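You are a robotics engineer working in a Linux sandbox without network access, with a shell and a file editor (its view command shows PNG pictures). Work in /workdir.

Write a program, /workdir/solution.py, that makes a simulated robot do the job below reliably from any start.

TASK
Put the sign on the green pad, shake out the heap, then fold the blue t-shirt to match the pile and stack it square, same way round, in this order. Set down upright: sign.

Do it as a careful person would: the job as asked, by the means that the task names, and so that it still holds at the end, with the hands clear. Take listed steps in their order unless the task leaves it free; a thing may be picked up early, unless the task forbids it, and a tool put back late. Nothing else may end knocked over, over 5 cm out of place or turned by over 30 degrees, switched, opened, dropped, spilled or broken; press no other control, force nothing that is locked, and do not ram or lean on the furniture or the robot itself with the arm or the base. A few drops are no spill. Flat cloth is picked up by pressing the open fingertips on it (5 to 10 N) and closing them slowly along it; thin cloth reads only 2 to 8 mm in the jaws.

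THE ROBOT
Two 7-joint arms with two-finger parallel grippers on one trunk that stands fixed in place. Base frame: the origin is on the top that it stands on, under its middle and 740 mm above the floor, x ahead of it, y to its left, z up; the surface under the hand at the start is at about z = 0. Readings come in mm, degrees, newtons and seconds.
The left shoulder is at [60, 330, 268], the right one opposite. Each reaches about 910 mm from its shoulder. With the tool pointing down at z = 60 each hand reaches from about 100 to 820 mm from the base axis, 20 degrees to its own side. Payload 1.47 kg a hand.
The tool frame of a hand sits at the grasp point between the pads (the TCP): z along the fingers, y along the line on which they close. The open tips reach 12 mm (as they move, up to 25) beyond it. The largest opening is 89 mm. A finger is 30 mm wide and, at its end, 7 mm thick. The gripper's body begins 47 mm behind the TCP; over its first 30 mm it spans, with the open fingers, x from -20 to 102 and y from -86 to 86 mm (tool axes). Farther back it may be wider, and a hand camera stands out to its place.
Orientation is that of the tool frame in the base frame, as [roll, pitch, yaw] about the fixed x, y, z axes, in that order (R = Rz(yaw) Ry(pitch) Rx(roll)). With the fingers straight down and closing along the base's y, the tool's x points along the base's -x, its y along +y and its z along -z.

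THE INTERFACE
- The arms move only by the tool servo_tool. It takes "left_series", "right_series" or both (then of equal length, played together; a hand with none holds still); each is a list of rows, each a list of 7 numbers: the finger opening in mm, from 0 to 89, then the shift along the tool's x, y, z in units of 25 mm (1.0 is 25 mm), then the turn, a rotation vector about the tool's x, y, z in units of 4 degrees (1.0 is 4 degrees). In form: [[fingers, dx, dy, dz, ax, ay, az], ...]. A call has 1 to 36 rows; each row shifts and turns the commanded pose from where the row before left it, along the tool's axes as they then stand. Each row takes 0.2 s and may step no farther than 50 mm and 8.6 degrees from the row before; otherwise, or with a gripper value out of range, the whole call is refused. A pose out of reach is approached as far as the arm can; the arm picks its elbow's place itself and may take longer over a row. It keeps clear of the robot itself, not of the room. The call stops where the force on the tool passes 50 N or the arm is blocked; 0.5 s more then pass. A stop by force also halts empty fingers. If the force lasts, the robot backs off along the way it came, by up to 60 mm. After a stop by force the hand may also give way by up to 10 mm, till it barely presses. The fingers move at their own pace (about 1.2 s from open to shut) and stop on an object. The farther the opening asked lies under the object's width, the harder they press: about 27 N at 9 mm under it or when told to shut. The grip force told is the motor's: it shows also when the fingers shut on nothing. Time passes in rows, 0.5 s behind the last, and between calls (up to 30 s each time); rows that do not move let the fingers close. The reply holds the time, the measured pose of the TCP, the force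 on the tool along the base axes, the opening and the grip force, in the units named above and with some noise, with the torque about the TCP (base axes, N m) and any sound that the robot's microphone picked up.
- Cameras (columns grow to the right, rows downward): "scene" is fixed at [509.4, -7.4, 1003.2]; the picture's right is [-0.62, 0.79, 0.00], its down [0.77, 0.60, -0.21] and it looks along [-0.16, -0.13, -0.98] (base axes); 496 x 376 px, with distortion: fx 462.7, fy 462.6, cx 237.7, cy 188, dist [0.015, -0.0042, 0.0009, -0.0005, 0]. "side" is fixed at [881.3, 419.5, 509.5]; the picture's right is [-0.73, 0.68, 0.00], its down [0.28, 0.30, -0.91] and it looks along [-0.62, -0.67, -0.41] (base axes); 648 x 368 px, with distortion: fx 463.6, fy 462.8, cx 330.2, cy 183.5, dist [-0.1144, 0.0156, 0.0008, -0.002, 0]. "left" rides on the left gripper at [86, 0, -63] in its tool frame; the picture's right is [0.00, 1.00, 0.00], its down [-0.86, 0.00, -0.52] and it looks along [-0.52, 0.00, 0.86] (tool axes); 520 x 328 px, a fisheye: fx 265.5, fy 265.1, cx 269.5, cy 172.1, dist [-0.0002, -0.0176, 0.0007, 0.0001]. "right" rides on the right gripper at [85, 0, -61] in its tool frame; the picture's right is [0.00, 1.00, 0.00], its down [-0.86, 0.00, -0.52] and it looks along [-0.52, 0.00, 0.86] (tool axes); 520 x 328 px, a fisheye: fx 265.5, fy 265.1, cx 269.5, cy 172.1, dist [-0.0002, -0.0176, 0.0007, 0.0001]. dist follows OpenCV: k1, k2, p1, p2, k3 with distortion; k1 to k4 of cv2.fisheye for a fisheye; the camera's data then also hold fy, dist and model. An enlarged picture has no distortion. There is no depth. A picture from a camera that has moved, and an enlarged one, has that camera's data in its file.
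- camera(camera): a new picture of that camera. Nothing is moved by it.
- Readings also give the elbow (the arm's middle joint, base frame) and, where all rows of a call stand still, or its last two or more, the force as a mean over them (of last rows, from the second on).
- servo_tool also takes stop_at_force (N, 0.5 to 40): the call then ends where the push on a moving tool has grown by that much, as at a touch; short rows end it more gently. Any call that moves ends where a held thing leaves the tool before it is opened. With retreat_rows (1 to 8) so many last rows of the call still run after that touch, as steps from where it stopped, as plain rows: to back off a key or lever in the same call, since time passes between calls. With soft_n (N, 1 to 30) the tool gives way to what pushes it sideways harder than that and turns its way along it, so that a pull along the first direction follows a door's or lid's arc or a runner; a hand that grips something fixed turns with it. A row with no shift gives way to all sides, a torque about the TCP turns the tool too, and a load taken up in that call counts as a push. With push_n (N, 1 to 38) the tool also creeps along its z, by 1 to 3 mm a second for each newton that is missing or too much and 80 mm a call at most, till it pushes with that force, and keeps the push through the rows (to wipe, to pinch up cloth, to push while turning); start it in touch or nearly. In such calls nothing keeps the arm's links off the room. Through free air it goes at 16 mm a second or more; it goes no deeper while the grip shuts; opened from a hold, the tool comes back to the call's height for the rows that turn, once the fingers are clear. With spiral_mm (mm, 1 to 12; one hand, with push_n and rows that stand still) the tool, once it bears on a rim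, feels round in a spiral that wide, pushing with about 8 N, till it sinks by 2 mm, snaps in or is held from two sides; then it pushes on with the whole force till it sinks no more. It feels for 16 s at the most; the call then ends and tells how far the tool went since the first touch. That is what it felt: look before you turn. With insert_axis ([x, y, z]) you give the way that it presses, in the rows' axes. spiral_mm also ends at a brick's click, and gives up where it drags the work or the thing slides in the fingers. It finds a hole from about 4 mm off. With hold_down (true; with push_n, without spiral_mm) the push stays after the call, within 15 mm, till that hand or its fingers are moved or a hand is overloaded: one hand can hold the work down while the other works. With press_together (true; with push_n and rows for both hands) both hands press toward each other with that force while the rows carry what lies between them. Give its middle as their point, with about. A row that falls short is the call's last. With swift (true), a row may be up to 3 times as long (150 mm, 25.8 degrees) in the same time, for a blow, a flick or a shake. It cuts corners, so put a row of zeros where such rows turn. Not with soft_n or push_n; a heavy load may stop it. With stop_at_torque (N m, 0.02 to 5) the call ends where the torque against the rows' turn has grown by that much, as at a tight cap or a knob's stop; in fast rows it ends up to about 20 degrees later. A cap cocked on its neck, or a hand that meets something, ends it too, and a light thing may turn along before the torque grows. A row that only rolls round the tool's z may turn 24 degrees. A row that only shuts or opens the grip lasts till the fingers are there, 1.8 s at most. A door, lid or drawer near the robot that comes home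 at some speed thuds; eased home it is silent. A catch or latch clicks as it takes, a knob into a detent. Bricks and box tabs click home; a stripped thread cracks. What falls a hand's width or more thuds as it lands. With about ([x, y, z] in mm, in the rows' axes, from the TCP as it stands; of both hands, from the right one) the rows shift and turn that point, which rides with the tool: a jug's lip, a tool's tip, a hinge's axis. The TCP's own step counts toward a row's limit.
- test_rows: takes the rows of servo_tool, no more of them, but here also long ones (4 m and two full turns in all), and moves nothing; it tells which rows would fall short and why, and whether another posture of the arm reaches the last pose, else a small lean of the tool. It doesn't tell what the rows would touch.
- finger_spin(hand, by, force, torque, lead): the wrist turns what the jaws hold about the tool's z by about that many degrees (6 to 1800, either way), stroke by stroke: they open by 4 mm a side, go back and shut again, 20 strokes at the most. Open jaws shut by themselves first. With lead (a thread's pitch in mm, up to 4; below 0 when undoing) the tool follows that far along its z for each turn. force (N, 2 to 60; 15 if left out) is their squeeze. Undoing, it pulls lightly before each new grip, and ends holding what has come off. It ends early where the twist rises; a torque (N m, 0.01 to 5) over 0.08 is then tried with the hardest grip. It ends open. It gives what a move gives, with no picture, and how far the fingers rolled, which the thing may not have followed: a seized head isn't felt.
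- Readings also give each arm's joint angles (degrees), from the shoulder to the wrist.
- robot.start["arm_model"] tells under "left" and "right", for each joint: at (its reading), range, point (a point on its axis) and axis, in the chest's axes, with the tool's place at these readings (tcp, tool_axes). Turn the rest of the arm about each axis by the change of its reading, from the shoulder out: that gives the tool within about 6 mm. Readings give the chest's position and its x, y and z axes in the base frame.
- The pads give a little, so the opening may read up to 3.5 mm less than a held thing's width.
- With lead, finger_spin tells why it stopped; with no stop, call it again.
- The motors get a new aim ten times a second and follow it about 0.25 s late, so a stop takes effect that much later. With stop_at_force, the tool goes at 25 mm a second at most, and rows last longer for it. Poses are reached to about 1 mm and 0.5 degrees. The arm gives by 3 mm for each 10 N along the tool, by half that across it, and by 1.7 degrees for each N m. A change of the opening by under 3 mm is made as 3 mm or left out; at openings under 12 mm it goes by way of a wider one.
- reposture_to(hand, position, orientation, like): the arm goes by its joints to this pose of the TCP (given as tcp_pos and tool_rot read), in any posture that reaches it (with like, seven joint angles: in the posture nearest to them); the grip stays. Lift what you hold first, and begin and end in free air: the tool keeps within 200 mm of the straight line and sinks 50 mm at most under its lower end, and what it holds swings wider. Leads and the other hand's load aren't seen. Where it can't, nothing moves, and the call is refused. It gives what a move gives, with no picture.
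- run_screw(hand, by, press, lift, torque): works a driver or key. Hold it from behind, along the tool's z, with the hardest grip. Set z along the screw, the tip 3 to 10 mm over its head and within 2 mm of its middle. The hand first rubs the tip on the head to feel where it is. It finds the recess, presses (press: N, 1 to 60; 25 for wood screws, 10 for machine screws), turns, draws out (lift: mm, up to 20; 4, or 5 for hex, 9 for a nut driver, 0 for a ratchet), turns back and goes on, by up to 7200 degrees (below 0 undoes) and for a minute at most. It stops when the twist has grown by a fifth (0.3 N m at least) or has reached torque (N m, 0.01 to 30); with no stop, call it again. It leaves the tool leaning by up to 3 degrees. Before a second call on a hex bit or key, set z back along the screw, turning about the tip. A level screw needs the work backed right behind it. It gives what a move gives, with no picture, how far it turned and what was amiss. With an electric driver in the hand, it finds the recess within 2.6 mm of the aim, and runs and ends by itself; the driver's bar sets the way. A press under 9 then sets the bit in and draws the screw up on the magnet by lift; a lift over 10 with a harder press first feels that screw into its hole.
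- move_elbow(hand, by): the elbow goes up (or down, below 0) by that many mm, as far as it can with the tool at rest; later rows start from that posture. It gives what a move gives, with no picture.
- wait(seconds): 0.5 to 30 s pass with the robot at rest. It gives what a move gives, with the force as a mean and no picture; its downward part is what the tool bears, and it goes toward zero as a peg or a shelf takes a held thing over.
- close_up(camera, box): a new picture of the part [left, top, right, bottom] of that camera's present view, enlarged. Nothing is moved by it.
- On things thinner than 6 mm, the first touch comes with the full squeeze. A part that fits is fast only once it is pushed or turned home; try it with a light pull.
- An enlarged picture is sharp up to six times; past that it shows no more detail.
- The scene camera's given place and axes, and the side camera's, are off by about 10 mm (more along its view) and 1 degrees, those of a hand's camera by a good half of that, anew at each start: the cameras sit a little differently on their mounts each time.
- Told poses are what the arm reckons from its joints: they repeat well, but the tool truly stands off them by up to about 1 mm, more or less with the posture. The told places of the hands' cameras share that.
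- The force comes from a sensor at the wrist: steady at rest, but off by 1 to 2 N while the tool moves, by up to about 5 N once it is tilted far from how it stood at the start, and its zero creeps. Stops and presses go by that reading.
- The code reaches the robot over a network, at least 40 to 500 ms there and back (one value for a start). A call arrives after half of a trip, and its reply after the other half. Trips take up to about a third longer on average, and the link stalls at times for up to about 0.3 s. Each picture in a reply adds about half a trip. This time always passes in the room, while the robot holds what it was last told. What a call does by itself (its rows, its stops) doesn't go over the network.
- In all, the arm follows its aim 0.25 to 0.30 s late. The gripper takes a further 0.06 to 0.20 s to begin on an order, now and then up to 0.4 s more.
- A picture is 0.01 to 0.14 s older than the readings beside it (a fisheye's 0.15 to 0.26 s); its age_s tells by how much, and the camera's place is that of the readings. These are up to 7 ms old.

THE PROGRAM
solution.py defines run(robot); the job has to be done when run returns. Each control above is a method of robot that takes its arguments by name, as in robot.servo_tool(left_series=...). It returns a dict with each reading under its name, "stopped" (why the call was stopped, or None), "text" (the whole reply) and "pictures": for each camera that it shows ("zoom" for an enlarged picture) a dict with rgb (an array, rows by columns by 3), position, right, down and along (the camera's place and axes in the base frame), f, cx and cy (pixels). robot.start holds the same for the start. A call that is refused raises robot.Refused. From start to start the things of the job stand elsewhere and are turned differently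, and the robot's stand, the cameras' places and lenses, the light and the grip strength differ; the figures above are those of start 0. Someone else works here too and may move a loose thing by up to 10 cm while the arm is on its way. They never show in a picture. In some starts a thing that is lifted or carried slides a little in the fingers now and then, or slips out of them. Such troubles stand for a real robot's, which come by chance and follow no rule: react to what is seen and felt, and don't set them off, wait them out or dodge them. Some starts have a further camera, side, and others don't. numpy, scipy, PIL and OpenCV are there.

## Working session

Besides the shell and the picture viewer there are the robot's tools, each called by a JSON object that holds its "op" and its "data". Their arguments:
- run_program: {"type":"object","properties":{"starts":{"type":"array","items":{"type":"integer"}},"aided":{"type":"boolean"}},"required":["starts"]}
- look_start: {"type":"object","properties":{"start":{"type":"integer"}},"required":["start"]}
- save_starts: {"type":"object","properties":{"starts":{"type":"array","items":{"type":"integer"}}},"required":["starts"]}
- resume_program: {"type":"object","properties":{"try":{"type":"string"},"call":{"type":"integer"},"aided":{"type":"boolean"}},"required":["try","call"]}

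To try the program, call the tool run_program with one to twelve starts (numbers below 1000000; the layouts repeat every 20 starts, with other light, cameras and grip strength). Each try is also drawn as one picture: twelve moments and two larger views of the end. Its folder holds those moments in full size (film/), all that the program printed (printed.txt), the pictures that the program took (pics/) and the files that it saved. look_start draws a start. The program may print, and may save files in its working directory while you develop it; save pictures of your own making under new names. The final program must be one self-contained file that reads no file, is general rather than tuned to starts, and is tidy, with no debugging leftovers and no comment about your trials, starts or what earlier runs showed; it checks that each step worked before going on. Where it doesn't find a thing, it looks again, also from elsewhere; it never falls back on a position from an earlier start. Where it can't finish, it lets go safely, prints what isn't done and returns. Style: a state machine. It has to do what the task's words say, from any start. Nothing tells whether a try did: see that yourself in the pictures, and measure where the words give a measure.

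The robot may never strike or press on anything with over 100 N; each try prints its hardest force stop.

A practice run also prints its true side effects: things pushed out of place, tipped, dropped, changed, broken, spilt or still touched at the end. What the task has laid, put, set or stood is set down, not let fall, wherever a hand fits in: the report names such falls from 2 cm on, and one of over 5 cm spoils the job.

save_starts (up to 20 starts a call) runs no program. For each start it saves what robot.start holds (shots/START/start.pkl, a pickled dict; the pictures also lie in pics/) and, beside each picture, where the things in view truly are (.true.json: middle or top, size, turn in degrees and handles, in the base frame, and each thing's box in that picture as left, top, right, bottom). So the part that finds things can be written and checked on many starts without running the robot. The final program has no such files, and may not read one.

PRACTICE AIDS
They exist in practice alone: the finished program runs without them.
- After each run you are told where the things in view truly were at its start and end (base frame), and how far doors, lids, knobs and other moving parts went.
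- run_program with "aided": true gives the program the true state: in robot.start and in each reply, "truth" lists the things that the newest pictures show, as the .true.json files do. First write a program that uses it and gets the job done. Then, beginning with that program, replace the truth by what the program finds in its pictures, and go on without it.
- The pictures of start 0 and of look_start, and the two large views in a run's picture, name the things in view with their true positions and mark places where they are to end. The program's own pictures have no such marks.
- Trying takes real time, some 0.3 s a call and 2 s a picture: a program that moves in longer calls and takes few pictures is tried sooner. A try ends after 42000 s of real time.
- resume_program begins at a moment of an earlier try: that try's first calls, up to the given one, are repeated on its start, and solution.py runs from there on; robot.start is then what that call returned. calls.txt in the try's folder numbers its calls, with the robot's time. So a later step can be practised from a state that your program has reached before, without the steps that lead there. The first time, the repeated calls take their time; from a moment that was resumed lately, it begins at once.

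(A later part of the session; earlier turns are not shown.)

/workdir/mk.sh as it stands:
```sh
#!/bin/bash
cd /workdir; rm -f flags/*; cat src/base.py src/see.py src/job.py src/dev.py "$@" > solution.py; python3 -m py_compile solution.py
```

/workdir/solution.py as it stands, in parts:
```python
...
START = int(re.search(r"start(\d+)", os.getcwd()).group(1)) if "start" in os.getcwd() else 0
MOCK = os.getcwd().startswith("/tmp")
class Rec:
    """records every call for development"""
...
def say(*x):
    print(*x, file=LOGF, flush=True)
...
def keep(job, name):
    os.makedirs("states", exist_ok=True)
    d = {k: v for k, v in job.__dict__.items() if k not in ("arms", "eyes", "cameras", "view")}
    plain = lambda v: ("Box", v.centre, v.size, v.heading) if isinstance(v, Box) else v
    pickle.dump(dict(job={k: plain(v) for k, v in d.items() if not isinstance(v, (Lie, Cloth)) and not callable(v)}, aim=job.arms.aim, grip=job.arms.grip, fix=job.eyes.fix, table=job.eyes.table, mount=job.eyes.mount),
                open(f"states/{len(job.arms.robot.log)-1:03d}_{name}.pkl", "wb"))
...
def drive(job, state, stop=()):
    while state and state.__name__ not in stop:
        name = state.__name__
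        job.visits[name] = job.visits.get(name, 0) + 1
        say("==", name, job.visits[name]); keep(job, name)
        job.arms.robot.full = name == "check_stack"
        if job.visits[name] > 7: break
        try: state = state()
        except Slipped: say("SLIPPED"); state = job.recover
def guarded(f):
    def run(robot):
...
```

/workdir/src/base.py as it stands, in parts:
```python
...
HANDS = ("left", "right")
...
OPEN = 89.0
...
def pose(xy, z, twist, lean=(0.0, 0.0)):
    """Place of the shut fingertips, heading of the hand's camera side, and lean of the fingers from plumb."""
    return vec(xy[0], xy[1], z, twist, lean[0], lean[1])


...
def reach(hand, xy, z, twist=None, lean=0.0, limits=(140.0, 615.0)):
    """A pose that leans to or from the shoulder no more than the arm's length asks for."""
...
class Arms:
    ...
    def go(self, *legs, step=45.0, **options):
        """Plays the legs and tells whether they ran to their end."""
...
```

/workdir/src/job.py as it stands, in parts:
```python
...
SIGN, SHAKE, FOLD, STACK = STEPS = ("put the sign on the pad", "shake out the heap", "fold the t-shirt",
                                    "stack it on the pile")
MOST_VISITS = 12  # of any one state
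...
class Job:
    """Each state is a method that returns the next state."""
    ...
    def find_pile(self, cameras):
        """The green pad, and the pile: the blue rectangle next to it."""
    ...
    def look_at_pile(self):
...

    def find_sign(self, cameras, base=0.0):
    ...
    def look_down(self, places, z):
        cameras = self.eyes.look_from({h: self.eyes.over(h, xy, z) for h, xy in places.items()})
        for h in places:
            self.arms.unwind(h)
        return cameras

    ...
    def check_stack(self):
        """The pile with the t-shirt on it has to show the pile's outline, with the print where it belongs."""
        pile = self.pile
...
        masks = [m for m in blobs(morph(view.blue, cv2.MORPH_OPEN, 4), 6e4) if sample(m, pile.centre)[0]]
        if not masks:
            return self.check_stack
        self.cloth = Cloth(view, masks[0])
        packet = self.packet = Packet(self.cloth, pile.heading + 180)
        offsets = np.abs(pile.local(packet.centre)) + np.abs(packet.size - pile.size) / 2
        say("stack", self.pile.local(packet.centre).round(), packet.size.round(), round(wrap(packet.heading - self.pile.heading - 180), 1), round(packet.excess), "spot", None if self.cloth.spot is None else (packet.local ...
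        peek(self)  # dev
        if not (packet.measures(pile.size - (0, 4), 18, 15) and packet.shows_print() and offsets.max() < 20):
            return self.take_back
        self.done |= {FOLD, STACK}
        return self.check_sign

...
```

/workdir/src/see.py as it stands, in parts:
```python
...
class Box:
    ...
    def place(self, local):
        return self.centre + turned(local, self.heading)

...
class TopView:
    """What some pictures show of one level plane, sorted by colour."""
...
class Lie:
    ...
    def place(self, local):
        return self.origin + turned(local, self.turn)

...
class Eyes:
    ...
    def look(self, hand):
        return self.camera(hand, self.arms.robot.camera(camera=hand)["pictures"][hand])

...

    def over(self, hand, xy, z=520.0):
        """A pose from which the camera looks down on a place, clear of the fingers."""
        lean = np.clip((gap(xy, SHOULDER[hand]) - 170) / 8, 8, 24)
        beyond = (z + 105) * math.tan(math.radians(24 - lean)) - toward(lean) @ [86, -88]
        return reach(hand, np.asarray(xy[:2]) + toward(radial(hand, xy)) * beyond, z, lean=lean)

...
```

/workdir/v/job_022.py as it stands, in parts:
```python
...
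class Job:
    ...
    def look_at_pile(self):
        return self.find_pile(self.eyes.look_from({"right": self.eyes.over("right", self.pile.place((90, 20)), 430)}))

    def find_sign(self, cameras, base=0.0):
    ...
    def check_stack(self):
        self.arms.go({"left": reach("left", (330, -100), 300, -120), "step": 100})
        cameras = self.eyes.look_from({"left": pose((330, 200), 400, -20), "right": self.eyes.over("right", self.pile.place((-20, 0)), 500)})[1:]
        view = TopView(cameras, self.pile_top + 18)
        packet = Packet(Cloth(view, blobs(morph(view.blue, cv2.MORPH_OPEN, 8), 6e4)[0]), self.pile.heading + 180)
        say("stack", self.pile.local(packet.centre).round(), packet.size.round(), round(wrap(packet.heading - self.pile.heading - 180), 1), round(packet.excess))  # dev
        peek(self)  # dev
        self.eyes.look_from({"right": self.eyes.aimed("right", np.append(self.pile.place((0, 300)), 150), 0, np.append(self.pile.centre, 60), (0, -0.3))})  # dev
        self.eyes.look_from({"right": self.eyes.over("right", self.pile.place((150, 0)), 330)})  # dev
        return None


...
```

```bash
cd /workdir; grep -c "def " src/job.py; grep -n "take_back\|def finish\|^def run" src/job.py; grep -n "shows_print\|PAD_SIZE\|best score" src/see.py; head -5 src/base.py
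python3 - <<'E'
s=open('src/job.py').read()
old='''        self.find_pile(self.eyes.look_from({"right": self.eyes.over("right", self.pile.place((90, 20)), 430)}))
'''
new='''        above = self.eyes.over("right", self.pile.place((40, 0)), 430)
        return self.find_pile(self.eyes.look_from({"right": above, "grip": {"right": OPEN}}))
'''
assert old in s; s=s.replace(old,new)
old='''        self.arms.go({"left": reach("left", (330, -100), 300, -120), "step": 100})
        self.arms.go({"left": pose((330, 200), 400, -20), "right": self.eyes.over("right", pile.centre, 500), "step": 110})
        view = TopView(self.look_down({"right": pile.place((-20, 0))}, 500), self.pile_top + 22)
'''
new='''        above = self.eyes.over("right", pile.place((-40, 0)), 500)
        self.arms.go({"left": reach("left", (330, -100), 300, -120)},
                     {"left": pose((330, 200), 400, -20), "grip": {"right": OPEN}}, step=100)
        view = TopView(self.eyes.look_from({"right": above}), self.pile_top + 22)
'''
assert old in s; s=s.replace(old,new)
open('src/job.py','w').write(s)
s=open('src/see.py').read()
old='''    def look_from(self, poses, *before):
        self.arms.go(*before, {**poses, "step": 110}, {"rows": 2})
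        return [self.look(h) for h in poses]
'''
new='''    def look_from(self, leg):
        self.arms.go({**leg, "step": 110}, {"rows": 2})
        return [self.look(h) for h in HANDS if h in leg]
'''
assert old in s; s=s.replace(old,new)
open('src/see.py','w').write(s)

s=open('src/dev.py').read()
s=s[:s.index("V = dict(")]
s=s.replace('''        job.visits[name] = job.visits.get(name, 0) + 1
''','''        job.visits[name] += 1
''').replace('''        if job.visits[name] > 7: break
        try: state = state()
        except Slipped: say("SLIPPED"); state = job.recover
''','''        if job.visits[name] > MOST_VISITS: state = job.finish
        try: state = state()
        except (Slipped, job.arms.robot.Refused) as e: say("SLIPPED", repr(e)[:200]); state = job.recover if SIGN in job.done else job.finish
''').replace("isinstance(v, (Lie, Cloth))","isinstance(v, (Lie, Cloth, Packet))")
s+='''V = dict(line=(142, 103), back=450, take=(70, 27), h0=(19, 17), corner=20, collar=245, skew=12, h1=28, sweep1=30, open1=36,
         jaw2=56, out2=6, scoop2=7, length=386, lift=(325, 410), h2=22, slack=0, open2=40, sweep2=90, h3=18, lean2=30,
         tolerance=(24, 24), depth=135, bite=28, jaw=78, scoop=11, touch=22, lean=55,
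         path=((80, 95, 25), (25, 55, 20), (4, 30, 10), (0, 20, 8)), open=26, out=45)
'''
open('src/dev.py','w').write(s)
E
cat > e6.py <<'E'
V.update(tolerance=(45, 40))
V.update({1: dict(),
          2: dict(slack=36, depth=128, length=380, path=((60, 115, 15), (10, 70, 15), (-2, 40, 10), (0, 20, 8))),
          5: dict(slack=24, h3=14, jaw=70, scoop=15, bite=27, open1=50, sweep1=15),
          10: dict(jaw2=64, scoop2=10, corner=26, h3=22, sweep2=100, depth=140, path=((80, 95, 35), (25, 55, 28), (4, 30, 12), (0, 20, 8))),
          12: dict(slack=48, h3=16, lean2=15, jaw=84, bite=32, scoop=12, path=((80, 90, 10), (25, 50, 10), (4, 28, 5), (0, 20, 5)), out=55),
          15: dict(slack=24, length=376, depth=122, h3=20, lean2=40, sweep2=85, open1=26, h1=22, sweep1=40, out=38)}.get(START, {}))
@guarded
def run(robot):
    robot = Rec(robot, 8400)
    job = Job(robot); say(V)
    drive(job, job.survey, () if MOCK else ("take_back",))
E
sed -i 's/vec(-1,0),143),vec(330,437)/vec(-1,0),132),vec(330,437)/; s/clip(clip(OUT,vec(-1,0),143),vec(1,0),143)/clip(clip(OUT,vec(-1,0),132),vec(1,0),132)/g; s/vec(352,262)/vec(352,245)/; s/rect((352,85),vec(286,300),-1)/rect((352,125),vec(264,300),-1)/; s/vec(0,-1),364),vec(350,-140),179)/vec(0,-1),372),vec(350,-170),179)/' mock.py
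./mk.sh e6.py && time python3 mock.py 5 && cut -c1-190 /tmp/m/start5/log.txt | sed -n '/== fetch_sign/,$p' | grep -v "look_from"
```

```text
63
552:            return self.take_back
603:            return self.take_back
607:    def take_back(self):
628:    def finish(self):
641:def run(robot):
10:PAD_SIZE, PAD_TOP = vec(130, 56), 6.0
251:        say("   best score", max([round(l.score) for l in lies if possible(l)], default=None))  # dev
272:    def shows_print(self):
"""Puts the sign on its pad, shakes out the heaped t-shirt, folds it like the pile and stacks it there."""
import collections
import contextlib
import math
Traceback (most recent call last):
  File "<stdin>", line 32, in <module>
ValueError: substring not found
Traceback (most recent call last):
  File "/workdir/mock.py", line 5, in <module>
    G={}; exec(open(sys.argv[2] if len(sys.argv)>2 else '/workdir/solution.py').read(),G)
          ~~~~^^^^^^^^^^^^^^^^^^^^^^^^^^^^^^^^^^^^^^^^^^^^^^^^^^^^^^^^^^^^^^^^^^^^^^^^^^^
  File "<string>", line 1308, in <module>
NameError: name 'V' is not defined

real	0m2.360s
user	0m1.881s
sys	0m0.361s
```

```bash
cd /workdir && ls && cat src/dev.py && cat e6.py && cat mk.sh
```

```text
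__pycache__
e1.py
e2.py
e3.py
e4.py
e5.py
e6.py
e6m.py
e7.py
flags
load.txt
mk.sh
mock.py
mont.py
pics
runs
shots
solution.py
src
start0
t1.py
t10.py
t11.py
t12.py
t2.py
t3.py
t4.py
t5.py
t6.py
t7.py
t8.py
t9.py
tools.py
v
wall.txt

import pickle, os, sys, re, json, time
T0 = time.time()
START = int(re.search(r"start(\d+)", os.getcwd()).group(1)) if "start" in os.getcwd() else 0
MOCK = os.getcwd().startswith("/tmp")
class Rec:
    """records every call for development"""
    def __init__(self, robot, limit=1e9):
        self._r = robot; self.start = robot.start; self.Refused = robot.Refused; self.log = []; self.limit = limit; self.full = False
        self._save("start", {}, robot.start)
    def _save(self, name, kw, r):
        self.log.append((name, kw, {k: ({c: {a: b for a, b in p.items() if a != "rgb"} for c, p in v.items()} if k == "pictures" else v) for k, v in r.items()}, time.time() - T0))
        pickle.dump(self.log, open("rec.pkl", "wb"))
        for c, p in r.get("pictures", {}).items():
            os.makedirs("raw", exist_ok=True)
            pickle.dump(p, open(f"raw/{len(self.log)-1:03d}_{c}.pkl", "wb"))
        for t in r.get("truth", None) or []:
            if name == "camera" and t.get("name", "").startswith("blue"):
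                say(f"   #{len(self.log)-1} truth", np.array(t["own_corners"]).astype(int).tolist(), "neck", np.array(t["neck"]).astype(int).tolist(), "top", t["top_z"], "open", t["lies_open"])
                if self.full: say("     ", {k: v for k, v in t.items() if k not in ("own_corners", "neck", "box")})
    def __getattr__(self, name):
        if name.startswith("__"): raise AttributeError(name)
        def f(**kw):
            if time.time() - T0 > self.limit or os.path.exists("/workdir/STOP") or (not MOCK and len(os.listdir("/workdir/flags")) >= BATCH): raise TimeoutError
            r = getattr(self._r, name)(**kw); self._save(name, kw, r); return r
        return f
LOGF = open("log.txt", "w")
def say(*x):
    print(*x, file=LOGF, flush=True)
def log(a, tag, hands=HANDS):
    r = a.last
    say(f" #{len(a.robot.log)-1} {sys._getframe(2).f_code.co_name} real {time.time()-T0:.0f} t={r.get('time')}", (r.get('stopped') or '')[:70], *[l[:230] for l in r["text"].split("\n") if "reach" in l or "sound" in l],
        *[f"| {h[0]} {a.measured(h, a.aim[h][3]).round().astype(int).tolist()} F{r.get(h+'_force')} w{r.get(h+'_gripper_width')}" for h in hands])
def keep(job, name):
    os.makedirs("states", exist_ok=True)
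    d = {k: v for k, v in job.__dict__.items() if k not in ("arms", "eyes", "cameras", "view")}
    plain = lambda v: ("Box", v.centre, v.size, v.heading) if isinstance(v, Box) else v
    pickle.dump(dict(job={k: plain(v) for k, v in d.items() if not isinstance(v, (Lie, Cloth)) and not callable(v)}, aim=job.arms.aim, grip=job.arms.grip, fix=job.eyes.fix, table=job.eyes.table, mount=job.eyes.mount),
                open(f"states/{len(job.arms.robot.log)-1:03d}_{name}.pkl", "wb"))
def restore(robot, path):
    s = pickle.load(open(path, "rb"))
    job = Job.__new__(Job); job.arms = Arms(robot); job.eyes = Eyes.__new__(Eyes); job.eyes.arms = job.arms
    job.__dict__.update({k: Box(*v[1:]) if isinstance(v, tuple) and v and isinstance(v[0], str) and v[0] == "Box" else v for k, v in s["job"].items()})
    job.cloth = job.lie = None
    job.arms.aim, job.arms.grip = s["aim"], s["grip"]
    job.eyes.fix, job.eyes.table, job.eyes.mount = s["fix"], s["table"], s["mount"]
    return job
def drive(job, state, stop=()):
    while state and state.__name__ not in stop:
        name = state.__name__
        job.visits[name] = job.visits.get(name, 0) + 1
        say("==", name, job.visits[name]); keep(job, name)
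        job.arms.robot.full = name == "check_stack"
        if job.visits[name] > 7: break
        try: state = state()
        except Slipped: say("SLIPPED"); state = job.recover
def guarded(f):
    def run(robot):
        try: f(robot)
        except TimeoutError: say("TIMEOUT"); print("timeout")
        except Exception as e:
            import traceback; say(traceback.format_exc()); print("EXC", repr(e)[:100])
            if MOCK: raise
        flag(None)
    return run
BATCH = 6
def flag(job):
    if not MOCK: open(f"/workdir/flags/{START}", "w").close()
def peek(job):
    r = job.arms.robot
    try: r.camera(camera="side")
    except r.Refused: r.camera(camera="scene")
def picture(job, view):
    n = len(job.arms.robot.log) - 1; c, l = job.cloth, job.lie
    if c: say(f"   #{n} cloth area {area(c.mask):.0f} ink {area(c.ink):.0f}", *([f"lie {l.origin.round()} turn {wrap(l.turn):.1f} score {l.score:.0f} stray {l.stray:.0f} up {l.face_up} neck {l.shows((0, 0), 130):.2f} hem {l.shows((0, -LENGTH), 200):.2f} seam {l.shows((-198, -60), 70):.2f} cov {l.covered(130, -45, -620):.3f}"] if l else []))
    u, w, br = np.moveaxis(view.tone + vec(-.6, -.19, 5.0), -1, 0); r = br - (u + w) / 3
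    im = np.ascontiguousarray(np.clip(np.exp(np.stack([r + u, r + w, r], -1)) - 4, 0, 255).astype(np.uint8))
    P = lambda p: tuple(np.rint(cell(p)[::-1]).astype(int).tolist())
    if c:
        for p, f in zip(c.outline, c.free): cv2.circle(im, P(p), 0, (255, 255, 255) if f else (255, 0, 255), -1)
    if l:
        for p, m in zip(l.place(MODEL), l.met): cv2.circle(im, P(p), 1, (0, 255, 0) if m else (0, 0, 255), -1)
    os.makedirs("seen", exist_ok=True); cv2.imwrite(f"seen/{n:03d}.png", im[40:380, 210:660][::-1, ::-1])
V.update(tolerance=(45, 40))
V.update({1: dict(),
          2: dict(slack=36, depth=128, length=380, path=((60, 115, 15), (10, 70, 15), (-2, 40, 10), (0, 20, 8))),
          5: dict(slack=24, h3=14, jaw=70, scoop=15, bite=27, open1=50, sweep1=15),
          10: dict(jaw2=64, scoop2=10, corner=26, h3=22, sweep2=100, depth=140, path=((80, 95, 35), (25, 55, 28), (4, 30, 12), (0, 20, 8))),
          12: dict(slack=48, h3=16, lean2=15, jaw=84, bite=32, scoop=12, path=((80, 90, 10), (25, 50, 10), (4, 28, 5), (0, 20, 5)), out=55),
          15: dict(slack=24, length=376, depth=122, h3=20, lean2=40, sweep2=85, open1=26, h1=22, sweep1=40, out=38)}.get(START, {}))
@guarded
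def run(robot):
    robot = Rec(robot, 8400)
    job = Job(robot); say(V)
    drive(job, job.survey, () if MOCK else ("take_back",))
#!/bin/bash
cd /workdir; rm -f flags/*; cat src/base.py src/see.py src/job.py src/dev.py "$@" > solution.py; python3 -m py_compile solution.py
```

```bash
cd /workdir && cat src/job.py
```

```text
# The job.
SIGN, SHAKE, FOLD, STACK = STEPS = ("put the sign on the pad", "shake out the heap", "fold the t-shirt",
                                    "stack it on the pile")
MOST_VISITS = 12  # of any one state
LAST_START = 900.0  # seconds after which the t-shirt is not begun anew
GRASP_HEIGHT = 15.0  # of the fingertips on the sign
LANE = 420.0  # the x at which the t-shirt is drawn out
SEAM = 198.0  # from the t-shirt's middle to the end of a shoulder
WIDTH = 264.0  # of the strip with both sides folded in; it widens a little when it is carried
# The collar's way over the fold: run and height as shares of the half's length, and share of the hands' slack.
FOLD_ARC = ((-0.1, 0.95, 1), (0.35, 0.72, 1), (0.72, 0.38, 0.8), (0.93, 0.12, 0.1), (1, 0, 0))
# Views of the pile's print for the left and the right hand: place, twist, and where it shows in the picture.
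CALIBRATION_VIEWS = (
    (((-100, 430, 330), 20, (0.5, -0.1)), ((-20, 0, 440), 50, (0.4, -0.1))),
    (((-40, 450, 470), -20, (0.7, -0.2)), ((-100, -170, 240), 20, (-0.5, -0.2))),
    (((-40, 430, 400), -45, (0.0, 0.0)), ((-20, 0, 160), 0, (0.0, -0.2))),
    (((40, 340, 240), -60, (0.5, -0.2)), ((-30, -40, 260), -55, (-0.4, 0.0))),
    (((20, 420, 270), -115, (-0.4, -0.1)), ((0, 20, 330), -100, (0.5, -0.2))),
)


class Slipped(Exception):
    """The cloth has left a hand or is not where it should be, or a hand was stopped while it carried it."""


def pair(middle, z, span, twists, direction=90.0, tilt=0.0):
    """Poses of both hands, a span apart; the left one lies in the given direction from the right one."""
    level_span, rise = span / 2 * toward(tilt)
    return {h: reach(h, middle + SIDE[h] * level_span * toward(direction), z - SIDE[h] * rise, twist)
            for h, twist in zip(HANDS, twists)}


def within_reach(hand, xy):
    return xy is not None and 178 < gap(xy, SHOULDER[hand]) < 720


def shake(poses):
    """Legs that jerk the hands down and up twice."""
    return [{"rows": 1}] + [{**{h: p - [0, 0, drop, 0, 0, 0] for h, p in poses.items()}, "step": 140}
                            for drop in (130, 0, 130, 0)] + [{"rows": 2}]


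def on_table(hand, xy, twist, surface=0.0):
    return reach(hand, xy, surface + 4, twist, limits=(100, 635))


def scooping(hand, xy, twist, lean, jaw):
    """A pose at the edge of several layers that leans so that the outer finger runs along the table."""
    return on_table(hand, xy, twist, jaw / 2 * toward(np.linalg.norm(lean))[1]) + [0, 0, 0, 0, *lean]


class Job:
    """Each state is a method that returns the next state."""

    def __init__(self, robot):
        self.arms = Arms(robot)
        self.eyes = Eyes(self.arms)
        self.visits = collections.Counter()
        self.done = set()
        self.pile = self.pad = self.sign = self.far_edge = None
        self.cloth = self.lie = self.packet = None
        self.pile_top = 40.0
        self.rope_twist = -80.0

    # Finding things

    def survey(self):
        """Finds the pile, calibrates both cameras on its print and measures the table."""
        n = wrap(self.visits["survey"] - 1, 3)
        cameras = self.eyes.look_from({"left": reach("left", (340 + 50 * n, 200 - 70 * n), 560, 0, 25),
                                       "right": reach("right", (340 + 50 * n, -380 + 70 * n), 560, 0, 25)})
        if not self.find_pile(cameras):
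            return self.survey
        spot = orange_spot(cameras[1], np.append(self.pile.centre, self.pile_top), 130)
        if spot is None:
            return self.survey
        shots = list(zip(HANDS, cameras))
        for views in CALIBRATION_VIEWS:
            poses = {h: self.eyes.aimed(h, spot + offset, twist, spot, aside)
                     for h, (offset, twist, aside) in zip(HANDS, views)}
            shots += zip(HANDS, self.eyes.look_from(poses))
        spot = self.eyes.calibrate(shots, spot)
        if spot is None:
            return self.survey
        self.pile_top = spot[2]
        cameras = self.eyes.look_from({"left": self.eyes.over("left", (420, 200)),
                                       "right": self.eyes.over("right", self.pile.place((40, 0)), 430)})
        if not self.find_pile(cameras[1:]):
            return self.survey
        table = blobs(morph(TopView(cameras, 0).bare, cv2.MORPH_OPEN, 10), 0)[0]
        self.far_edge = np.percentile([GRID[table[:, k], k, 0].max() for k in np.flatnonzero(table.sum(0) > 200)], 20)
        say("far edge", self.far_edge)  # dev
        return self.fetch_sign

    def find_pile(self, cameras):
        """The green pad, and the pile: the blue rectangle next to it."""
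        pads = [Box.around(m) for m in blobs(TopView(cameras, PAD_TOP).green, 2500)]
        blue = morph(TopView(cameras, self.pile_top - 6).blue, cv2.MORPH_OPEN, 12)
        piles = [(Box.around(m), m) for m in blobs(blue, 6e4)]
        pairs = [(pad, pile) for pad in pads for pile, mask in piles
                 if pad.size[0] < 200 and area(mask) > 0.8 * pile.size.prod() and gap(pad.centre, pile.centre) < 350]
        if pairs:
            self.pad, self.pile = min(pairs, key=lambda both: gap(both[0].centre, both[1].centre))
            say("pad", self.pad.centre.round(), self.pad.size.round(), round(self.pad.heading, 1), "pile", self.pile.centre.round(), self.pile.size.round(), round(self.pile.heading, 1))  # dev
        return bool(pairs)

    def look_at_pile(self):
        above = self.eyes.over("right", self.pile.place((40, 0)), 430)
        return self.find_pile(self.eyes.look_from({"right": above, "grip": {"right": OPEN}}))

    def find_sign(self, cameras, base=0.0):
        """The sign's footprint: where it shows both at the level of its foot and at that of its top."""
        low, high = (morph(TopView(cameras, base + z).red, cv2.MORPH_CLOSE, 6) for z in (2, SIGN_SIZE[2] - 2))
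        masks = blobs(ndimage.binary_fill_holes(low) & ndimage.binary_fill_holes(high), 600)
        boxes = [box for box in map(Box.around, masks) if box.size[0] < 130]
        say("sign", [(b.centre.round(), b.size.round(), round(b.heading, 1)) for b in boxes])  # dev
        return min(boxes, key=lambda box: np.abs(box.size - SIGN_SIZE[:2]).sum(), default=None)

    def look_at_sign(self, xy, direction):
        above = reach("right", xy, 160, 80 + wrap(direction - 80, 180))
        self.arms.go({"right": above, "grip": {"right": 70}, "step": 110}, {"rows": 3})
        self.sign = self.find_sign([self.eyes.look("right")], PAD_TOP * (gap(xy, self.pad.centre) < 60))

    # The sign

    def fetch_sign(self):
        arms, n = self.arms, wrap(self.visits["fetch_sign"] - 1, 3)
        before = self.sign or self.find_sign(self.look_down({"right": (520, -180 + 140 * n)}, 520))
        if before is None:
            return self.fetch_sign
        self.look_at_sign(before.centre, before.heading)
        if self.sign is None or gap(self.sign.centre, before.centre) > 25:
            return self.fetch_sign
        xy, twist = self.sign.centre, arms.aim["right"][3] + wrap(self.sign.heading - arms.aim["right"][3], 180)
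        opening = SIGN_SIZE[1] + (12 if sample(self.pile.region(65), xy)[0] else 44)
        arms.go({"right": reach("right", xy, 56, twist), "grip": {"right": opening}, "step": 50}, {"rows": 1})
        if arms.go({"right": reach("right", xy, GRASP_HEIGHT, twist)}, step=6, stop_at_force=6):
            arms.go({"grip": {"right": SIGN_SIZE[1] - 7}})
            if self.holds_sign():
                return self.place_sign
        return self.leave_sign(opening)

    def holds_sign(self):
        return self.arms.last["right_grasp_force"] > 5 and abs(self.arms.width("right") - SIGN_SIZE[1] + 1) < 5

    def place_sign(self):
        """Carries the sign low, clear of the pile, and lowers it till the pad bears it."""
        arms = self.arms
        away = toward(self.pad.heading + 90)
        away *= np.sign(away @ (self.pad.centre - self.pile.centre))
        goal, now = self.pad.centre + 6 * away, arms.aim["right"]
        twist, z = now[3] + wrap(self.pad.heading - now[3], 180), GRASP_HEIGHT + PAD_TOP + 19
        lane = self.pad.place((np.clip(self.pad.local(now)[0], -130, 130), 0)) + 20 * away
        path = [{"right": reach("right", xy, z, twist)} for xy in (lane, goal + 14 * away, goal)]
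        if arms.go({"right": arms.at_height("right", z), "step": 10}, *path, step=25) and self.holds_sign():
            arms.go({"right": arms.at_height("right", z - 26)}, step=2, stop_at_force=2.5)
        return self.leave_sign(SIGN_SIZE[1] + 9)

    def leave_sign(self, opening):
        arms = self.arms
        self.sign = Box(arms.aim["right"][:2], SIGN_SIZE[:2], arms.aim["right"][3])
        arms.go({"grip": {"right": opening}, "rows": 4}, {"right": arms.at_height("right", 75), "step": 25})
        return self.check_sign

    def check_sign(self):
        """The sign has to stand upright and wholly on the pad."""
        self.done.discard(SIGN)
        self.look_at_sign(self.sign.centre, self.sign.heading)
        self.look_at_pile()
        if self.sign is None or abs(self.sign.size[1] - SIGN_SIZE[1]) > 8 or \
                (np.abs(self.pad.local(self.sign.centre)) > (PAD_SIZE - SIGN_SIZE[:2]) / 2).any():
            return self.fetch_sign
        self.done.add(SIGN)
        return self.finish if STACK in self.done else self.study

    # Handling cloth

    def holds(self, *hands):
        return all(self.arms.grip[h] == 0 and self.arms.width(h) > 1 for h in hands)

    def pinch(self, poses, jaw=50.0, clear=100.0, push=6, closing=(1, 1, 0.5, 0)):
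        """Presses the open fingertips on the cloth and shuts them along it. If a hand gets none, they let go."""
        arms = self.arms
        high = {h: reach(h, p, p[2] + clear, p[3]) for h, p in poses.items()}
        arms.go({**high, "grip": dict.fromkeys(poses, jaw), "step": 100}, {"rows": 1}, {**poses, "step": 40})
        if all(gap(arms.aim[h], p) < 10 and arms.aim[h][2] < p[2] + 40 for h, p in poses.items()):
            if not arms.go(*[{"grip": dict.fromkeys(poses, jaw * share)} for share in closing], push_n=push):
                arms.go({"grip": dict.fromkeys(poses, 0)})
            if self.holds(*poses):
                return True
        self.let_go(*poses, opening=jaw)
        return False

    def let_go(self, *hands, opening=36, sweep=None):
        """Opens and rises; a sweep, which is a change of pose, first lays the pinched-up edge flat."""
        arms = self.arms
        legs = [] if sweep is None else [{**{h: arms.aim[h] + sweep * share for h in hands}, "step": 22}
                                         for share in ([0.1, 0.1, 1, 0, 0.3, 0.3], 1)]
        ends = legs[-1] if legs else arms.aim
        arms.go({"grip": dict.fromkeys(hands, opening), "rows": 3}, *legs,
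                {h: reach(h, ends[h], ends[h][2] + 90, ends[h][3]) for h in hands})

    def carry(self, *legs, **options):
        held = [h for h in HANDS if self.holds(h)]
        if not (self.arms.go(*legs, **options) or "stop_at_force" in options) or not self.holds(*held):
            raise Slipped

    def span(self):
        return np.linalg.norm(self.arms.aim["left"][:3] - self.arms.aim["right"][:3])

    def between_hands(self):
        return (self.arms.aim["left"][:2] + self.arms.aim["right"][:2]) / 2

    def stretch(self, most):
        """Draws the hands apart till the cloth between them is taut; returns their distance."""
        aim = self.arms.aim
        apart = np.append(unit(aim["left"][:3] - aim["right"][:3]) * most / 2, [0, 0, 0])
        self.carry({h: aim[h] + SIDE[h] * apart for h in HANDS}, step=4.5, stop_at_force=3)
        say("span", round(self.span()))  # dev
        return self.span() - 4

    def beside_pile(self, span):
        """The y of the hands' middle at which cloth of that span is laid clear of the pile and the sign."""
        return self.pile.centre[1] + self.pile.size[1] / 2 + 65 + span / 2

    # Seeing cloth

    def look_down(self, places, z):
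        cameras = self.eyes.look_from({h: self.eyes.over(h, xy, z) for h, xy in places.items()})
        for h in places:
            self.arms.unwind(h)
        return cameras

    def find_cloth(self, cameras, z):
        view = TopView(cameras, z)
        table = GRID[..., 0] < self.far_edge
        view.bare &= table
        masks = blobs(view.blue & table & ~self.pile.region(25), 5000)
        self.view = view  # dev
        return Cloth(view, masks[0]) if masks else None

    def see_cloth(self, places, z=520.0, height=4.0):
        """Looks down on the given places, and from beside them if no cloth shows."""
        for shift in ((0, 0), (-80, 60), (70, -60)):
            self.cloth = self.find_cloth(self.look_down({h: np.add(xy, shift) for h, xy in places.items()}, z), height)
            if self.cloth:
                return self.cloth
        raise Slipped

    def see_lie(self, places, z=520.0, possible=lambda lie: True):
        self.lie = Lie.find(self.see_cloth(places, z), possible)
        picture(self, self.view)  # dev
        return self.lie

    def see_packet(self, direction):
        self.packet = Packet(self.see_cloth({"left": (340, 260), "right": (340, -40)}, height=10), direction)
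        self.lie = None; picture(self, self.view); packet = self.packet  # dev
        say("packet", packet.centre.round(), packet.size.round(), round(packet.heading, 1), round(packet.excess), "spot", None if self.cloth.spot is None else (packet.local(self.cloth.spot) - [packet.size[0] / 2, 0]).round())  # dev
        return self.packet

    def on_shoulder(self, lateral):
        """A place just inside the shoulder's edge as it really lies, that far from the t-shirt's middle."""
        lie = self.lie.at_shoulders()
        up = toward(lie.turn + 90)
        edge = self.cloth.edge(lie.place((lateral, np.interp(abs(lateral), *SHOULDER_LINE.T))), up, 70)
        return None if edge is None else edge - 24 * up

    def hem_corner(self, side):
        points = GRID[self.cloth.mask]
        return points[np.argmax(points @ toward(self.lie.turn - 90 + 45 * side))]

    def on_hem(self, side, distance):
        """A place just inside the hem, that far from one of its corners."""
        up = toward(self.lie.turn + 90)
        edge = self.cloth.edge(self.hem_corner(side) - side * distance * toward(self.lie.turn), -up, 70)
        return None if edge is None else edge + 18 * up

    def line_grabs(self, **places):
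        """Poses at the ends of a line along the t-shirt, with the fingers shutting across it."""
        if not all(within_reach(h, xy) for h, xy in places.items()):
            return None
        turn = self.lie.turn
        return {h: on_table(h, xy, twist_for(h, xy, turn) if h == "right" else turn - 90) for h, xy in places.items()}

    # Shaking out

    def study(self):
        """Looks at the loose t-shirt and chooses the next step."""
        self.done -= {SHAKE, FOLD, STACK}
        if self.arms.last["time"] > LAST_START:
            return self.finish
        lie = self.see_lie({"left": (400, 260), "right": (400, -40)})
< truncated lines 295-393 >
...-90, np.clip(arms.aim["right"][3] - self.lie.turn, -60, 90))

        def at(x, y, z, span, tilt=7):
            return pair(vec(x, y), z, span, twists, 88.5, tilt)
        self.carry({h: arms.at_height(h, 200) for h in HANDS}, at(480, 70, 680, self.span() + 30), step=90)
        span = self.stretch(110)
        x, y = self.far_edge + 55, self.beside_pile(span)
        self.carry(*shake(at(480, 70, 680, span)), at(x, y, 610, span), at(x, y, 130, span),
                   {**at(x - 175, y, 70, span, 0), "step": 50}, {**at(215, y, 20, span - 5, 0), "step": 50}, step=80)
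        self.let_go(*HANDS)
        return self.study

    # Folding

    def turn_over(self):
        """Lifts the far fold line and lays the t-shirt face down with that side folded over."""
        self.done.add(SHAKE)
        grabs = self.line_grabs(left=self.on_shoulder(V["line"][0]), right=self.on_hem(1, V["line"][1]))
        say("grabs", grabs and {h: (g[:2].round(), self.lie.local(g).round(), round(g[3])) for h, g in grabs.items()})  # dev
        if grabs is None:
            return self.take_side
        if not self.pinch(grabs, 40):
            return self.study
        start, span = self.between_hands(), self.span()
        twists = [self.arms.aim[h][3] - self.lie.turn for h in HANDS]
        far, y = self.far_edge + 55, self.beside_pile(span)

        def at(x, z, extra=25):
            return pair(vec(x, y), z, span + extra, twists)
        self.carry(pair(start - [10, 0], 70, span + 10, twists), at(start[0] - 20, 330), at(560, 640),
                   *shake(at(560, 640)), at(far, 580), at(far, 140), {**at(far - 175, 80), "step": 50},
                   {**at(300, 40), "step": 50}, {**at(self.far_edge - V["back"], 16, 8), "step": 35}, step=80)
        self.let_go(*HANDS)
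        return self.fold_side

    def near_crease(self):
        """The folded edge that faces the robot: its distance from the middle at the shoulder and at the hem."""
        lie = self.lie
        edges = [self.cloth.edge(lie.place((-WIDTH / 2, y)), -toward(lie.turn), 100) for y in np.linspace(-90, -630, 13)]
        edges = np.array([lie.local(edge) for edge in edges if edge is not None])
        say("near", edges[:, :1].T.round().tolist() if len(edges) else None)  # dev
        return np.polyval(np.polyfit(edges[:, 1], -edges[:, 0], 1), [-60, -LENGTH]) if len(edges) > 10 else np.zeros(2)

    def fold_side(self):
        """Takes the far sleeve and hem corner and folds that side over."""
        lie = self.see_lie({"left": (380, 260), "right": (380, -40)}, possible=lambda lie: abs(lie.turn) < 15)
        if not lie or lie.face_up:
            return self.study
        near = self.near_crease()
        if (np.abs(near - WIDTH / 2) > (20, 34)).any():
            return self.study
        far = WIDTH - near
        far[0] = np.clip(far[0], WIDTH / 2 - 10, WIDTH / 2 + 12)
        ends = lie.place(np.column_stack([far, [-60, -LENGTH]]))
        turn = heading(ends[0] - ends[1]) - 90
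        across = toward(turn)
        lateral = min(310, lie.local((self.far_edge - 32, lie.place(SLEEVE_END)[1]))[0])
        corner = self.cloth.edge(self.hem_corner(1) + 20 * toward(turn + 90), across)
        places = {"left": self.on_shoulder(lateral), "right": None if corner is None else corner - 20 * across}
        if not all(within_reach(h, places[h]) for h in HANDS):
            return self.study
        say("grabs", {h: (g.round(), lie.local(g).round()) for h, g in places.items()}, near.round(), far.round())  # dev
        twists = {h: turn - 90 * SIDE[h] for h in HANDS}
        if not self.pinch({h: on_table(h, places[h], twists[h]) for h in HANDS}, 40):
            return self.fold_side
        start = {h: self.arms.aim[h][:2] for h in HANDS}
        gathered, height = dict(zip(HANDS, V["take"])), dict(zip(HANDS, V["h0"]))

        def at(h, angle):
            c, s = toward(angle)
            flap = (start[h] - ends[0]) @ across
            arm = flap - gathered[h] * angle / 180
            return reach(h, start[h] + (arm * c - flap) * across, height[h] * angle / 180 + 4 + 0.8 * arm * s, twists[h])
        self.carry(*[{h: at(h, angle) for h in HANDS} for angle in range(30, 181, 30)], step=35)
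        self.let_go(*HANDS, sweep=vec(*(-55 * across), -6, 0, 0, 0))
        return self.pull_strip

    def strip_corners(self, below, end, inside):
        """Places at the corners of one end of the strip (end 1 is that of the collar), a little inside its edge.
        The hand whose arm is nearer to that end takes the near corner."""
        strip, places = self.packet, {}
        along = end * toward(strip.heading)
        for h in HANDS:
            outward = toward(strip.heading + 90) * SIDE[h] * end
            side = self.cloth.edge(strip.below_collar(below) + WIDTH / 2 * outward, outward)
            edge = None if side is None else self.cloth.edge(side - V["corner"] * outward + 35 * along, along)
            places[h] = None if edge is None else edge - inside * along
        say("corners", [None if p is None else strip.local(p).round().tolist() for p in places.values()])  # dev
        return places if all(within_reach(h, places[h]) for h in HANDS) else None

    def pull_strip(self):
        """Draws the hem onto the pile, which brings the shoulders within reach of both hands."""
        strip = self.see_packet(90.0)
        places = strip.measures((LENGTH, WIDTH), (35, 20), 25) and self.strip_corners(strip.size[0] - 35, -1, 12)
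        if not places:
            return self.study
        up, twists = toward(strip.heading), (strip.heading - 100, strip.heading - 90)
        if not self.pinch({h: on_table(h, places[h], twist, 4) for h, twist in zip(HANDS, twists)}, 40):
            return self.pull_strip
        start, span, top = self.between_hands(), self.span(), self.pile_top + 9
        pull = strip.below_collar(0)[1] - V["collar"]

        def at(share, z):
            return pair(start + share * vec(V["skew"], -pull), z, span + 4, twists, strip.heading - 90)
        self.carry(at(0, 60), at(0.15, top + 60), at(0.8, top + 60), at(0.9, top + V["h1"]), step=35)
        self.let_go(*HANDS, opening=V["open1"], sweep=vec(*(-V["sweep1"] * up), 0, 0, 0, 0))
        return self.fold_collar

    def see_hem(self, expected, direction):
        """The middle of the hem, seen past the half of the strip that hangs from the hands."""
        cloth = self.find_cloth([self.eyes.look(h) for h in HANDS], 6)
        if cloth is None:
            raise Slipped
        self.cloth = cloth; picture(self, self.view)  # dev
        frame = Box(expected, (0, 0), direction)

        def edge(starts, turn, within):
            found = [cloth.edge(frame.place(start), toward(direction + turn), within) for start in starts]
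            return np.median([frame.local(p) for p in found if p is not None] or starts, 0)
        hem = edge([(0, aside) for aside in range(-90, 91, 30)], 180, 110)[0]
        sides = [edge([(hem + k, side * WIDTH / 2) for k in (25, 45, 65, 85)], side * 90, 50)[1] for side in (1, -1)]
        say("hem", round(hem), np.round(sides), frame.place((hem, np.mean(sides))).round())  # dev
        return frame.place((hem, np.mean(sides)))

    def fold_collar(self):
        """Lifts the shoulders, which draws the hem back off the pile, and folds the collar half over the hem half."""
        strip, jaw = self.see_packet(90.0), V["jaw2"]
        places = abs(strip.size[1] - WIDTH) < 24 and self.strip_corners(70, 1, jaw / 2 - V["out2"])
        if not places:
            return self.study
        up, twist = toward(strip.heading), strip.heading - 90
        if not self.pinch({h: scooping(h, places[h], twist, -V["scoop2"] * up, jaw) for h in HANDS}, jaw, push=7,
                          closing=(1, 1, 1, 0.66, 0.33, 0)):
            return self.fold_collar
        start, span = self.between_hands(), self.span()
        along, aside = strip.local(start)
        flap = V["length"] - (strip.size[0] / 2 - along + jaw / 2) - 18
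        farthest = start + up * (V["lift"][0] - start[1]) / up[1]

        def at(middle, z, slack=0.0):
            return pair(middle, z, span + 4 - slack, (twist, twist), strip.heading + 90)
        self.carry(at(start + 10 * up, 80), at(farthest, V["lift"][1]), {"rows": 1},
                   at(farthest - 35 * up, flap + 45), {"rows": 2}, step=40)
        hem = self.see_hem(farthest - 365 * up, strip.heading)
        crease = hem + turned((LENGTH - 11 - V["length"], aside), strip.heading)
        peek(self)  # dev
        path = [at(crease - flap * c * up, V["h2"] + flap * s, V["slack"] * share) for c, s, share in FOLD_ARC]
        self.carry(*path[:3], step=35); peek(self); path = path[3:]  # dev
        self.carry(*path, step=35)
        peek(self)  # dev
        self.let_go(*HANDS, opening=V["open2"], sweep=vec(*(-V["sweep2"] * up), V["h3"] - V["h2"], 0, *(-V["lean2"] * up)))
        return self.stack

    # Stacking

    def stack(self):
        """Takes the packet by both side edges, turns it and lays it on the pile, the fold first."""
        arms, packet = self.arms, self.see_packet(-90.0)
        peek(self)  # dev
        if not (packet.measures(self.pile.size + (6, -12), V["tolerance"], 35) and packet.shows_print()):
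            return self.take_back
        self.done.add(FOLD)
        self.look_at_pile()
        pile, top, depth, twist = self.pile, self.pile_top + 9, V["depth"], packet.heading + 180
        outward = {h: SIDE[h] * toward(packet.heading - 90) for h in HANDS}
        places = {h: packet.below_collar(depth) + (packet.size[1] / 2 - V["bite"]) * outward[h] for h in HANDS}
        if not self.pinch({h: scooping(h, places[h], twist, -V["scoop"] * outward[h], V["jaw"]) for h in HANDS},
                          V["jaw"], push=8, closing=(1, 1, 1, 0.75, 0.5, 0.5, 0.25, 0.25, 0)):
            return self.stack
        start, span = self.between_hands(), self.span()
        turn, hanging = wrap(pile.heading + 180 - packet.heading), packet.size[0] - depth
        far, aside = packet.size[0] / 2 - 4, packet.local(start)[1]

        def at(middle, z, share, inward, pitch=0.0):
            direction = packet.heading - 90 + share * turn
            return {h: leaning(h, middle + SIDE[h] * span / 2 * toward(direction), z, twist + share * turn,
                               pitch * toward(direction + 90) - SIDE[h] * inward * toward(direction)) for h in HANDS}

        def over_pile(along, z, inward, pitch=0.0):
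            return at(pile.place((along, -aside)), top + z, 1, inward, pitch)
        self.carry(at(start, 70, 0, 12), at(start - 90 * toward(packet.heading), top + hanging + 60, 0, 15), step=40)
        peek(self)  # dev
        self.carry(at(pile.place((0, 190)), top + hanging + 70, 0.6, 20), over_pile(far - 70, hanging + 60, 45),
                   {**over_pile(far - V["touch"], hanging + 25, 45), "step": 20}, {"rows": 2})
        peek(self)  # dev
        end = depth - far
        path = [over_pile(end + along, z, V["lean"], pitch) for along, z, pitch in V["path"]]
        self.carry(over_pile(far - V["touch"], hanging - 20, 45), path[0], {**path[1], "step": 22}, step=35)
        peek(self)  # dev
        self.carry(*path[2:], step=12)
        peek(self)  # dev
        out = {h: vec(*(SIDE[h] * V["out"] * toward(pile.heading + 90)), 4, 0, 0, 0) for h in HANDS}
        arms.go({"grip": dict.fromkeys(HANDS, V["open"]), "rows": 3}, {**{h: arms.aim[h] + out[h] for h in HANDS}, "step": 12},
                {h: arms.aim[h] + out[h] * 1.3 + [0, 0, 80, 0, 0, 0] for h in HANDS})
        return self.check_stack

    def check_stack(self):
        """The pile with the t-shirt on it has to show the pile's outline, with the print where it belongs."""
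        pile = self.pile
        above = self.eyes.over("right", pile.place((-40, 0)), 500)
        self.arms.go({"left": reach("left", (330, -100), 300, -120)},
                     {"left": pose((330, 200), 400, -20), "grip": {"right": OPEN}}, step=100)
        view = TopView(self.eyes.look_from({"right": above}), self.pile_top + 22)
        masks = [m for m in blobs(morph(view.blue, cv2.MORPH_OPEN, 4), 6e4) if sample(m, pile.centre)[0]]
        if not masks:
            return self.check_stack
        self.cloth = Cloth(view, masks[0])
        packet = self.packet = Packet(self.cloth, pile.heading + 180)
        offsets = np.abs(pile.local(packet.centre)) + np.abs(packet.size - pile.size) / 2
        say("stack", self.pile.local(packet.centre).round(), packet.size.round(), round(wrap(packet.heading - self.pile.heading - 180), 1), round(packet.excess), "spot", None if self.cloth.spot is None else (packet.local(self.cloth.spot) - [packet.size[0] / 2, 0]).round(), offsets.round())  # dev
        peek(self)  # dev
        if not (packet.measures(pile.size - (0, 4), 18, 15) and packet.shows_print() and offsets.max() < 20):
            return self.take_back
        self.done |= {FOLD, STACK}
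        return self.check_sign

    def take_back(self):
        """Takes a packet that is not neat by the wearer's left shoulder, to shake it out again."""
        self.done -= {FOLD, STACK}
        if self.arms.last["time"] > LAST_START:
            return self.finish
        packet = self.packet
        xy, inward = self.cloth.corner(packet.below_collar(40, 10 - WIDTH / 2), toward(packet.heading - 45))
        return self.hang_by(xy, inward, (self.pile_top + 9) * (gap(packet.centre, self.pile.centre) < 120))

    # Trouble, and the end

    def recover(self):
        """After a slip or a miss: one hand starts again with what it still holds, or the t-shirt is sought anew."""
        held = [h for h in HANDS if self.holds(h)]
        self.let_go(*[h for h in HANDS if h not in held[:1]])
        if held:
            return self.draw_out
        if self.packet and not self.find_cloth(self.look_down({"left": (400, 260), "right": (400, -40)}, 520), 4):
            return self.check_stack
        return self.study

    def finish(self):
        """Lays down what a hand still holds, raises the hands and tells what is not done."""
        arms = self.arms
        with contextlib.suppress(arms.robot.Refused):
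            held = [h for h in HANDS if self.holds(h)]
            if held:
                arms.go({h: reach(h, (LANE, 100 + 200 * SIDE[h]), 40, arms.aim[h][3]) for h in held})
                self.let_go(*held)
            arms.go({h: arms.at_height(h, max(arms.aim[h][2], 300)) for h in HANDS})
        left = [step for step in STEPS if step not in self.done]
        print("Not done: " + "; ".join(left) if left else "All done.")


def run(robot):
    job = Job(robot)
    state = job.survey
    while state:
        job.visits[state.__name__] += 1
        if job.visits[state.__name__] > MOST_VISITS:
            state = job.finish
        try:
            state = state()
        except (Slipped, robot.Refused):
            state = job.recover if SIGN in job.done else job.finish
```

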